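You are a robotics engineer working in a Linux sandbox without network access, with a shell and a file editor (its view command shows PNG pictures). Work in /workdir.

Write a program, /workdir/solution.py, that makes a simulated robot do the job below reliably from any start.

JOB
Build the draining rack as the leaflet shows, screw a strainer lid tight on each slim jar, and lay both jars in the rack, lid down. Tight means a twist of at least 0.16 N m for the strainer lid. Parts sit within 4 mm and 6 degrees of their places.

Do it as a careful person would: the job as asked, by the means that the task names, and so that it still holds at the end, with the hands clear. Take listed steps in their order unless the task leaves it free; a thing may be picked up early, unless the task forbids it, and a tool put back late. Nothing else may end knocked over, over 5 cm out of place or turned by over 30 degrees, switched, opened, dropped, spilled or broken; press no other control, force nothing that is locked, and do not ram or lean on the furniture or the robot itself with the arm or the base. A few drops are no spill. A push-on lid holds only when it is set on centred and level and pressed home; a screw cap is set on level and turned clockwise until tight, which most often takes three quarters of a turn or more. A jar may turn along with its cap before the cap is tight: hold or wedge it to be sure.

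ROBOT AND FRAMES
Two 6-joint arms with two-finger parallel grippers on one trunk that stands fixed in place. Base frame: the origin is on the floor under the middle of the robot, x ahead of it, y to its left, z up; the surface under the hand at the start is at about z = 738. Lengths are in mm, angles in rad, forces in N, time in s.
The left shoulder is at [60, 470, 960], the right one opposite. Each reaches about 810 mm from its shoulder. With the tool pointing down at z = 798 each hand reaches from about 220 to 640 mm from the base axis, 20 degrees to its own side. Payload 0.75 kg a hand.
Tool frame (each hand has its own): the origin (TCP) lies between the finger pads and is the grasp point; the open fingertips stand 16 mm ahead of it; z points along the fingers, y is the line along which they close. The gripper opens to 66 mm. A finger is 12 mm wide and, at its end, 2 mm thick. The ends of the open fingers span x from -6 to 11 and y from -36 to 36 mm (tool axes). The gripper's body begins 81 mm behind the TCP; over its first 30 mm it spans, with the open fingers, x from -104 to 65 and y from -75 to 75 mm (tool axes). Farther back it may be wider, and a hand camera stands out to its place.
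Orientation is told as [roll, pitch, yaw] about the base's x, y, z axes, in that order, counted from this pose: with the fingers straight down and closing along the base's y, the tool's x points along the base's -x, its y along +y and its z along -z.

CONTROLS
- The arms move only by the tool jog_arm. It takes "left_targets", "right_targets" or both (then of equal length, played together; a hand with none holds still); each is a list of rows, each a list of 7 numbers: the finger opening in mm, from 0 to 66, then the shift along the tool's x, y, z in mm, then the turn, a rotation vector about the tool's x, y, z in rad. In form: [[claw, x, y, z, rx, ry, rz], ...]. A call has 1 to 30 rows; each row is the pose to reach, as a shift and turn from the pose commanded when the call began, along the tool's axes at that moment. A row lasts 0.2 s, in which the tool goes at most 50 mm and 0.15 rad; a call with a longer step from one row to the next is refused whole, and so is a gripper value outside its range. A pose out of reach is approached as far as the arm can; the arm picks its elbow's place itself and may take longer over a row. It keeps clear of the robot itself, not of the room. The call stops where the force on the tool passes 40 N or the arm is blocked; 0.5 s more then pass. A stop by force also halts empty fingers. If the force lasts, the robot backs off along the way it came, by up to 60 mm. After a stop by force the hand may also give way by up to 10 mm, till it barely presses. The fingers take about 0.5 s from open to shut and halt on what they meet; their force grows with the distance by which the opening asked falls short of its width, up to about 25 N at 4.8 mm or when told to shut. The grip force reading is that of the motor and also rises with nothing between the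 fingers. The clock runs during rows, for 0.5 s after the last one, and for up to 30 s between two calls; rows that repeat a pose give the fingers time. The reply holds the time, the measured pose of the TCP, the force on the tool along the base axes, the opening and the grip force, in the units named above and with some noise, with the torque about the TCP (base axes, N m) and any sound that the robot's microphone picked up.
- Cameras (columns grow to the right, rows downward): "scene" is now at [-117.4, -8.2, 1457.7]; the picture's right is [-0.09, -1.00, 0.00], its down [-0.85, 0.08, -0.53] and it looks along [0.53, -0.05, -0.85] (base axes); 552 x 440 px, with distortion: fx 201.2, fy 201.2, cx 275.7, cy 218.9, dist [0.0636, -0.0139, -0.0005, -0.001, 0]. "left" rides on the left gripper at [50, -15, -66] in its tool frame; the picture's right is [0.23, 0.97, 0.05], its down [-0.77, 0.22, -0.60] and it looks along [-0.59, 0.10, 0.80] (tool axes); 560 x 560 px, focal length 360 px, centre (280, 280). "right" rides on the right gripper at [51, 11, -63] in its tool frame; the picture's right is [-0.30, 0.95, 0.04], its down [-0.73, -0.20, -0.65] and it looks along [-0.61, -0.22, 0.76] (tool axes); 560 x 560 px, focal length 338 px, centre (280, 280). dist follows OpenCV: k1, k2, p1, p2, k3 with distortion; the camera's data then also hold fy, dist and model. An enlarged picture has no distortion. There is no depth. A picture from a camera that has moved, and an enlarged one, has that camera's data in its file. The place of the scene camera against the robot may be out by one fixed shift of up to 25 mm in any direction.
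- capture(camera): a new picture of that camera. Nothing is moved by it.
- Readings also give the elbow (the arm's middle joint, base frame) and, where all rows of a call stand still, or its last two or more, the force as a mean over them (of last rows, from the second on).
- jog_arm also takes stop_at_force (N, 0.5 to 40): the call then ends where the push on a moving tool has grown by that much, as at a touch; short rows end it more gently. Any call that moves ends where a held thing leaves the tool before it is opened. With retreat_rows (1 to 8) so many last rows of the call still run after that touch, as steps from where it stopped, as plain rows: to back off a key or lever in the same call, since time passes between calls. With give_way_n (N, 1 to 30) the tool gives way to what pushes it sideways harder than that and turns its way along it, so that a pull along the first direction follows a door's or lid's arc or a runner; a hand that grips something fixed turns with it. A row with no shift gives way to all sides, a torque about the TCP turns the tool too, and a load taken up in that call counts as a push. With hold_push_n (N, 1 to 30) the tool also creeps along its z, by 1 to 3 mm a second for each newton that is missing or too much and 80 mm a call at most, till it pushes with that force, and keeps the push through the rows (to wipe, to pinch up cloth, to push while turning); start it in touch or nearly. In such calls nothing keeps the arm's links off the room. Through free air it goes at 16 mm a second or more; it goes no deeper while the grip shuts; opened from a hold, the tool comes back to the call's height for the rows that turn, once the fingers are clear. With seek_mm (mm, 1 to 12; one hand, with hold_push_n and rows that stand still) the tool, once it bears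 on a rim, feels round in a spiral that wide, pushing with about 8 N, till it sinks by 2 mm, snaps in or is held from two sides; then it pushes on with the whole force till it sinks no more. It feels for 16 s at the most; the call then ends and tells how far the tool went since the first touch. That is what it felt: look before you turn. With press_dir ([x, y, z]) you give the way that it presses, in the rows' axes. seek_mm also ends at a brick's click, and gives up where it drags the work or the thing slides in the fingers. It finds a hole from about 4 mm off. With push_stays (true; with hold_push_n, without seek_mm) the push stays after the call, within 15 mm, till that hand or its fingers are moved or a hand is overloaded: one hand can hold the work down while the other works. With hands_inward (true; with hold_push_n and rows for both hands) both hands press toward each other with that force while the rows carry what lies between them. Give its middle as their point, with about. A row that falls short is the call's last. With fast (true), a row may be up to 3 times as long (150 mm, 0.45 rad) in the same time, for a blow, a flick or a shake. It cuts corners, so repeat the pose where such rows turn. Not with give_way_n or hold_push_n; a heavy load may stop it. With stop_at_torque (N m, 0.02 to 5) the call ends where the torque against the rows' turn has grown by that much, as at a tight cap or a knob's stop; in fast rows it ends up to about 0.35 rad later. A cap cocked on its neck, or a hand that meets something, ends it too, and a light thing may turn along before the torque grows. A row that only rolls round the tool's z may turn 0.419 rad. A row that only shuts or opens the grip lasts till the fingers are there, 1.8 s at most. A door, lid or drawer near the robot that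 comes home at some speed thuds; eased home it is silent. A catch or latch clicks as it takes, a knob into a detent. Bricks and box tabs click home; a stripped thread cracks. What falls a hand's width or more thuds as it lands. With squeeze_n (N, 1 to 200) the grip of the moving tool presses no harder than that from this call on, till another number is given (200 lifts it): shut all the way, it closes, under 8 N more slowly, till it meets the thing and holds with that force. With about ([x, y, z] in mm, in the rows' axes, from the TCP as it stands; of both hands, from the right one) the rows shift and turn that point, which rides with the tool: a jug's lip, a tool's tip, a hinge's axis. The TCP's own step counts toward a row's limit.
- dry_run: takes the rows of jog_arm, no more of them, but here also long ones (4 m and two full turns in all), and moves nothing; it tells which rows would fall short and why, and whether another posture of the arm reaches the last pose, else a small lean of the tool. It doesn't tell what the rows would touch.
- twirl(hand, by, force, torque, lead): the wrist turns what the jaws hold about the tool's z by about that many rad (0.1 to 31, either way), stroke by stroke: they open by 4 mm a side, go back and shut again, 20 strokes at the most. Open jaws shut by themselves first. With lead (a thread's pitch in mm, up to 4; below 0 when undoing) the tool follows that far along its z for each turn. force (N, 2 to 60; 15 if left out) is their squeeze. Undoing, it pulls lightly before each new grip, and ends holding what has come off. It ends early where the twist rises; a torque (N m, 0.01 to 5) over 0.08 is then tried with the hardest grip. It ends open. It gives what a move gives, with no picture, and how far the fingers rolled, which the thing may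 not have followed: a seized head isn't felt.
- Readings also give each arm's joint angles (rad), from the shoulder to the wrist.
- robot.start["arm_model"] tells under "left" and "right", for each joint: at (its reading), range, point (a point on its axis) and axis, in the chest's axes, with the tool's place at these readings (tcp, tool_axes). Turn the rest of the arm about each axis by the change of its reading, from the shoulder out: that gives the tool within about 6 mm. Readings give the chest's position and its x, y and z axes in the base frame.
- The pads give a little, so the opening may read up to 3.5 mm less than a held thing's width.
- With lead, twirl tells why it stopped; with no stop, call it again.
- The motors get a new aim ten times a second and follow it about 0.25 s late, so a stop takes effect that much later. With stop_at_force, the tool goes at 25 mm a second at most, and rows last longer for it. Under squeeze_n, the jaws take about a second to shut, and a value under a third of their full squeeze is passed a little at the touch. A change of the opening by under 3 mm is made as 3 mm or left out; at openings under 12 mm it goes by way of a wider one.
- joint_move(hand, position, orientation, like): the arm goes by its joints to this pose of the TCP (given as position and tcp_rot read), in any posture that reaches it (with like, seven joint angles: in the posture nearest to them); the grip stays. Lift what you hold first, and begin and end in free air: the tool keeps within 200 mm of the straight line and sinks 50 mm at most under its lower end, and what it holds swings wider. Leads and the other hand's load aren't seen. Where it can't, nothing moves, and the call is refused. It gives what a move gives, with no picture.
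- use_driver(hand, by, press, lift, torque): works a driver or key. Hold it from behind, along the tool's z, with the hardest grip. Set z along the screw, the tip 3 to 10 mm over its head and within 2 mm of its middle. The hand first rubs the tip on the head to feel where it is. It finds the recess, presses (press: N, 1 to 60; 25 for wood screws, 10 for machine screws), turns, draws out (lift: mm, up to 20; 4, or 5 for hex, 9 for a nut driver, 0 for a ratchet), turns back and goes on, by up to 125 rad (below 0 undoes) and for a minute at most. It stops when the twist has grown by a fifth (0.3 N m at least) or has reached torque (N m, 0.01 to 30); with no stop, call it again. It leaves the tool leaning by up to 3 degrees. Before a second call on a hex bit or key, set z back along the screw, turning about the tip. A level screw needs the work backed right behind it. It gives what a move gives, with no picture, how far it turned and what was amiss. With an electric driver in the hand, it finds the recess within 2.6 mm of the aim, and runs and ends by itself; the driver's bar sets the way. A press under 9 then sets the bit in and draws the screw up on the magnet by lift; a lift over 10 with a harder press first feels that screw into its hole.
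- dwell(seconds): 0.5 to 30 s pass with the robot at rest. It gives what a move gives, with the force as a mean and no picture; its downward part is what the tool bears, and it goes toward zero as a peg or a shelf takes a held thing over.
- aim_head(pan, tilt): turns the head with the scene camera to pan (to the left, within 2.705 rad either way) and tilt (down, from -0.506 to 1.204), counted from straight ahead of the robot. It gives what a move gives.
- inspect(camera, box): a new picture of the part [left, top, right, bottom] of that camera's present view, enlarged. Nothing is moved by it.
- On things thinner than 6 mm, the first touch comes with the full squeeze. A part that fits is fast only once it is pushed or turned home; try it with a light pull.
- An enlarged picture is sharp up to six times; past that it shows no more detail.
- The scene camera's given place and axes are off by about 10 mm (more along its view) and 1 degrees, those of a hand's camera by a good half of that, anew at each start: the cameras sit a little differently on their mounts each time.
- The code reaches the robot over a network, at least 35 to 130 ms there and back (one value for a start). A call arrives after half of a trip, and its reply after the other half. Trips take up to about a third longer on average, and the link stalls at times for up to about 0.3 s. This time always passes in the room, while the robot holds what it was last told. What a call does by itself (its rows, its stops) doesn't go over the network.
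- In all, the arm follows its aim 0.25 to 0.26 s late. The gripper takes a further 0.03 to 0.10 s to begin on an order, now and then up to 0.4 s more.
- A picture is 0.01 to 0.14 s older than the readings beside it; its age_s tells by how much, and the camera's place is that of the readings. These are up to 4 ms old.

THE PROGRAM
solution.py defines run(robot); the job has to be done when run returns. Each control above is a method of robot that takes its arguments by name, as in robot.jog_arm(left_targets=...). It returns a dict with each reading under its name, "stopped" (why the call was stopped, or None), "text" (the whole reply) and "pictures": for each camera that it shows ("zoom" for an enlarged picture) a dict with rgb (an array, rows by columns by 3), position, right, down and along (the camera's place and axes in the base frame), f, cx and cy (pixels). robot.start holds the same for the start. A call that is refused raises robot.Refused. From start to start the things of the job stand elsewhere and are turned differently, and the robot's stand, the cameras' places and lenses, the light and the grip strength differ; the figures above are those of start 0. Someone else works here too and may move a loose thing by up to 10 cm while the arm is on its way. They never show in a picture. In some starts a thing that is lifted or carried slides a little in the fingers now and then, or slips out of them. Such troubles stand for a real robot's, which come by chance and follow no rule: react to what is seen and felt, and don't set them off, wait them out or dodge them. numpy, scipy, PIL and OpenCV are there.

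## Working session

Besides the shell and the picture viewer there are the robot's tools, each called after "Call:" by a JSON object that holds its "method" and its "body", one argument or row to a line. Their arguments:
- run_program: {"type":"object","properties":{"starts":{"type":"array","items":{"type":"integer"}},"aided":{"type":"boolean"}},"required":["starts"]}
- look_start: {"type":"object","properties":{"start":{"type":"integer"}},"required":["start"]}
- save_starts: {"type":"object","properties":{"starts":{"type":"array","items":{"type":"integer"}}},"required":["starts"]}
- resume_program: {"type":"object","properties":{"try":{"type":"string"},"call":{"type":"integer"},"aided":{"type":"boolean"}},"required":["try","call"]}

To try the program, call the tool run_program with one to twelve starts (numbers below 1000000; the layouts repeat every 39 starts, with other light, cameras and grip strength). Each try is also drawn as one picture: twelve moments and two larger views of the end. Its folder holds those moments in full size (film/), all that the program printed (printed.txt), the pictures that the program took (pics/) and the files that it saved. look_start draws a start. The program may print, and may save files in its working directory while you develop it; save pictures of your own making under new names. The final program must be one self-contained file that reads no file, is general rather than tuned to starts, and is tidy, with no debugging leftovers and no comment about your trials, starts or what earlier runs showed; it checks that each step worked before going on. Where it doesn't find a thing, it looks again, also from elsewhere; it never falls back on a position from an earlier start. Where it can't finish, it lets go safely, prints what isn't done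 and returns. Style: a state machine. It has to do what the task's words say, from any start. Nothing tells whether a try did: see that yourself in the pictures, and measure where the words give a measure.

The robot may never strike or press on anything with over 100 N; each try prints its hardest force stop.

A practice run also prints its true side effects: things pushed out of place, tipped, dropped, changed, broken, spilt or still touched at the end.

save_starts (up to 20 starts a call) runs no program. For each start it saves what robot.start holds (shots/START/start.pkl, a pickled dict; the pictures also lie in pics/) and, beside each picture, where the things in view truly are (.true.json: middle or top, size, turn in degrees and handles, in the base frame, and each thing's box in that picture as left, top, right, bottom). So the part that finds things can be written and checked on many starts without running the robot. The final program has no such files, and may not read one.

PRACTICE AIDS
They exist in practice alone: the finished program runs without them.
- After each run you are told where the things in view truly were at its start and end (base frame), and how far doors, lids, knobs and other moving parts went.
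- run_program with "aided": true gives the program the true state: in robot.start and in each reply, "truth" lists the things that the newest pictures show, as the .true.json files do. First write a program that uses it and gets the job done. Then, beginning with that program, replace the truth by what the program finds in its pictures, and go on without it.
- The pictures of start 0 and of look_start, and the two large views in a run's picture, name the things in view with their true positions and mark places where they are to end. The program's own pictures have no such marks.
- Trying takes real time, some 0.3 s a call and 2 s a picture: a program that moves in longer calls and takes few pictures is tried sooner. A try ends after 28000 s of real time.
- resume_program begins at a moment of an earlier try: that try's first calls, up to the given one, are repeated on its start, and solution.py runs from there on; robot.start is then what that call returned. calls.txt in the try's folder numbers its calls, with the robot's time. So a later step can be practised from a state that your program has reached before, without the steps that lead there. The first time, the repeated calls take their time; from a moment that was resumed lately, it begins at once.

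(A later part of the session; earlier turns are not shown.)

View /tmp/m.png

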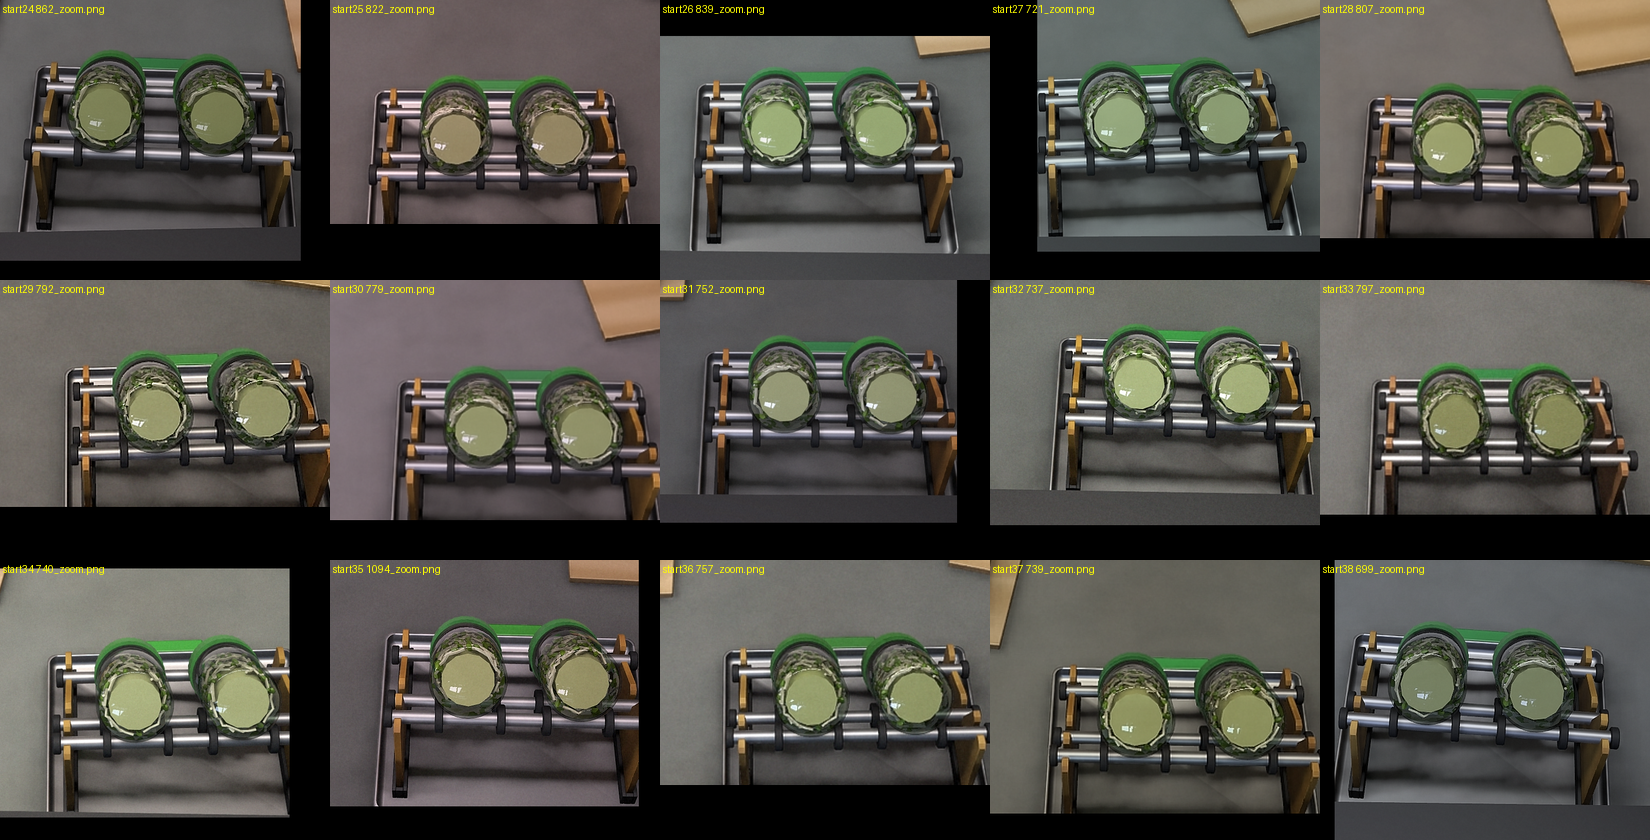

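```bash
cd /workdir && md5sum solution.py runs/048_start24/solution.py runs/049_start38/solution.py; grep -n "print(" solution.py; grep -nE "open\(|np\.load|imread|imwrite|pickle|truth|\.save\(|TODO|debug" solution.py; grep -niE "(#|\"\"\").*(trial|start [0-9]|earlier run|run [0-9]|tries|tested)" solution.py; cat runs/04[89]_start*/printed.txt | cut -c1-90 | sort | uniq -c; tail -75 solution.py
```

```text
68dfbc35ed060f4518cae0ed3a3ea32e  solution.py
68dfbc35ed060f4518cae0ed3a3ea32e  runs/048_start24/solution.py
68dfbc35ed060f4518cae0ed3a3ea32e  runs/049_start38/solution.py
2500:                print('A %s is nowhere to be seen.' % thing.kind)
2541:        print('The rack is built, and both jars lie in it with their lids tight.')
2552:        print('Not done: ' + ', '.join(things_to_do(scene) or ['the last check']))
2560:            print('%s: %s' % (action.__name__, trouble))
303:        """How much each edge stands out inward of its normal; pixels is (edges, trials, 2)."""
536:    """From 0 to 1, how clear an edge lies at each of the points `seen`, which are (outline rows, trials, 3)."""
1330:        """Tries a thing step by step along a way in which most of its outline fits anywhere, and keeps the best fit."""
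     15 The rack is built, and both jars lie in it with their lids tight.
      1 draw_base: stopped in row 5 (right hand): the held thing left the tool; the commanded pose
      1 draw_base: the base is not where it was
      4 hold_jar: the jar is not where it was
      1 lay_jar: the jar has slid in the fingers
      1 set_lid: the lid does not go onto the neck
      1 slot_side: stopped in row 28 (right hand): the held thing left the tool; the commanded pos
      1 stand_jar: stopped in row 7 (right hand): the held thing left the tool; the commanded pose
      1 take_lid: the lid is not where it was
    def decide(self):
        """The next step, by what is left to do and what the hands hold; after two setbacks a load is taken anew."""
        scene = self.scene
        part = (things_to_do(scene) + [None])[0]
        if part and not base_is_placed(scene):
            part = 'base'
        if scene.carrier.load:
            step = step_for_load(scene, part)
            if self.setbacks[step] < 2:
                return step
            self.setbacks[step] = 0
            return RELEASING_STEPS.get(step, step)
        if part == 'rails' and splayed(scene) and self.visits['right_side'] < 4:
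            return 'right_side'
        if part == 'lids':
            return 'take_lid' if stray_lids(scene) else 'hold_jar' if stationed(scene) else 'take_jar'
        return OPENING_STEPS.get(part, 'finish')

    def recover(self):
        scene = self.scene
        if any(arm.reply.get('stopped') for arm in scene.arms):  # a stop resets the commands of both hands
            for arm in scene.arms:
                arm.lose_command()
        scene.disengage(scene.right, lid_is_set(scene))
        scene.disengage(scene.left, jar_is_steadied(scene))
        return 'check' if self.surveyed else 'survey'

    def finish(self):
        """With the hands clear, makes sure that everything has stayed in place."""
        scene = self.scene
        for arm in scene.arms:
            scene.park(arm)
        for thing in [scene.base] + scene.all('closed jar'):
            scene.look(thing, None)
        if self.check() == 'search' or things_to_do(scene):
            raise Trouble('not everything has stayed in place')
        print('The rack is built, and both jars lie in it with their lids tight.')
        return 'done'

    def give_up(self):
        """Sets down what the hands hold, takes them clear and tells what is not done."""
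        scene = self.scene
        self.attempt(self.recover)
        for arm in scene.arms[::-1]:
            if arm.load:
                self.attempt(put_down, scene)
            self.attempt(scene.park, arm)
        print('Not done: ' + ', '.join(things_to_do(scene) or ['the last check']))
        return 'done'

    def attempt(self, action, *arguments):
        """What the action gives, or 'recover' if it runs into trouble."""
        try:
            return action(*arguments)
        except (Trouble, self.robot.Refused) as trouble:
            print('%s: %s' % (action.__name__, trouble))
            return 'recover'

    def step(self, state):
        self.visits[state] += 1
        if self.visits['recover'] > MOST_TROUBLES or state in WORK and self.visits[state] > MOST_VISITS:
            return self.give_up()
        if state not in WORK:
            return self.attempt(getattr(self, state))
        failed = self.attempt(WORK[state], self.scene)
        self.setbacks[state] = self.setbacks[state] + 1 if failed else 0
        return failed or ('decide' if self.scene.carrier.load else 'check')

    def run(self, state='survey'):
        while state != 'done':
            state = self.step(state)


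def run(robot):
    Job(robot).run()
```

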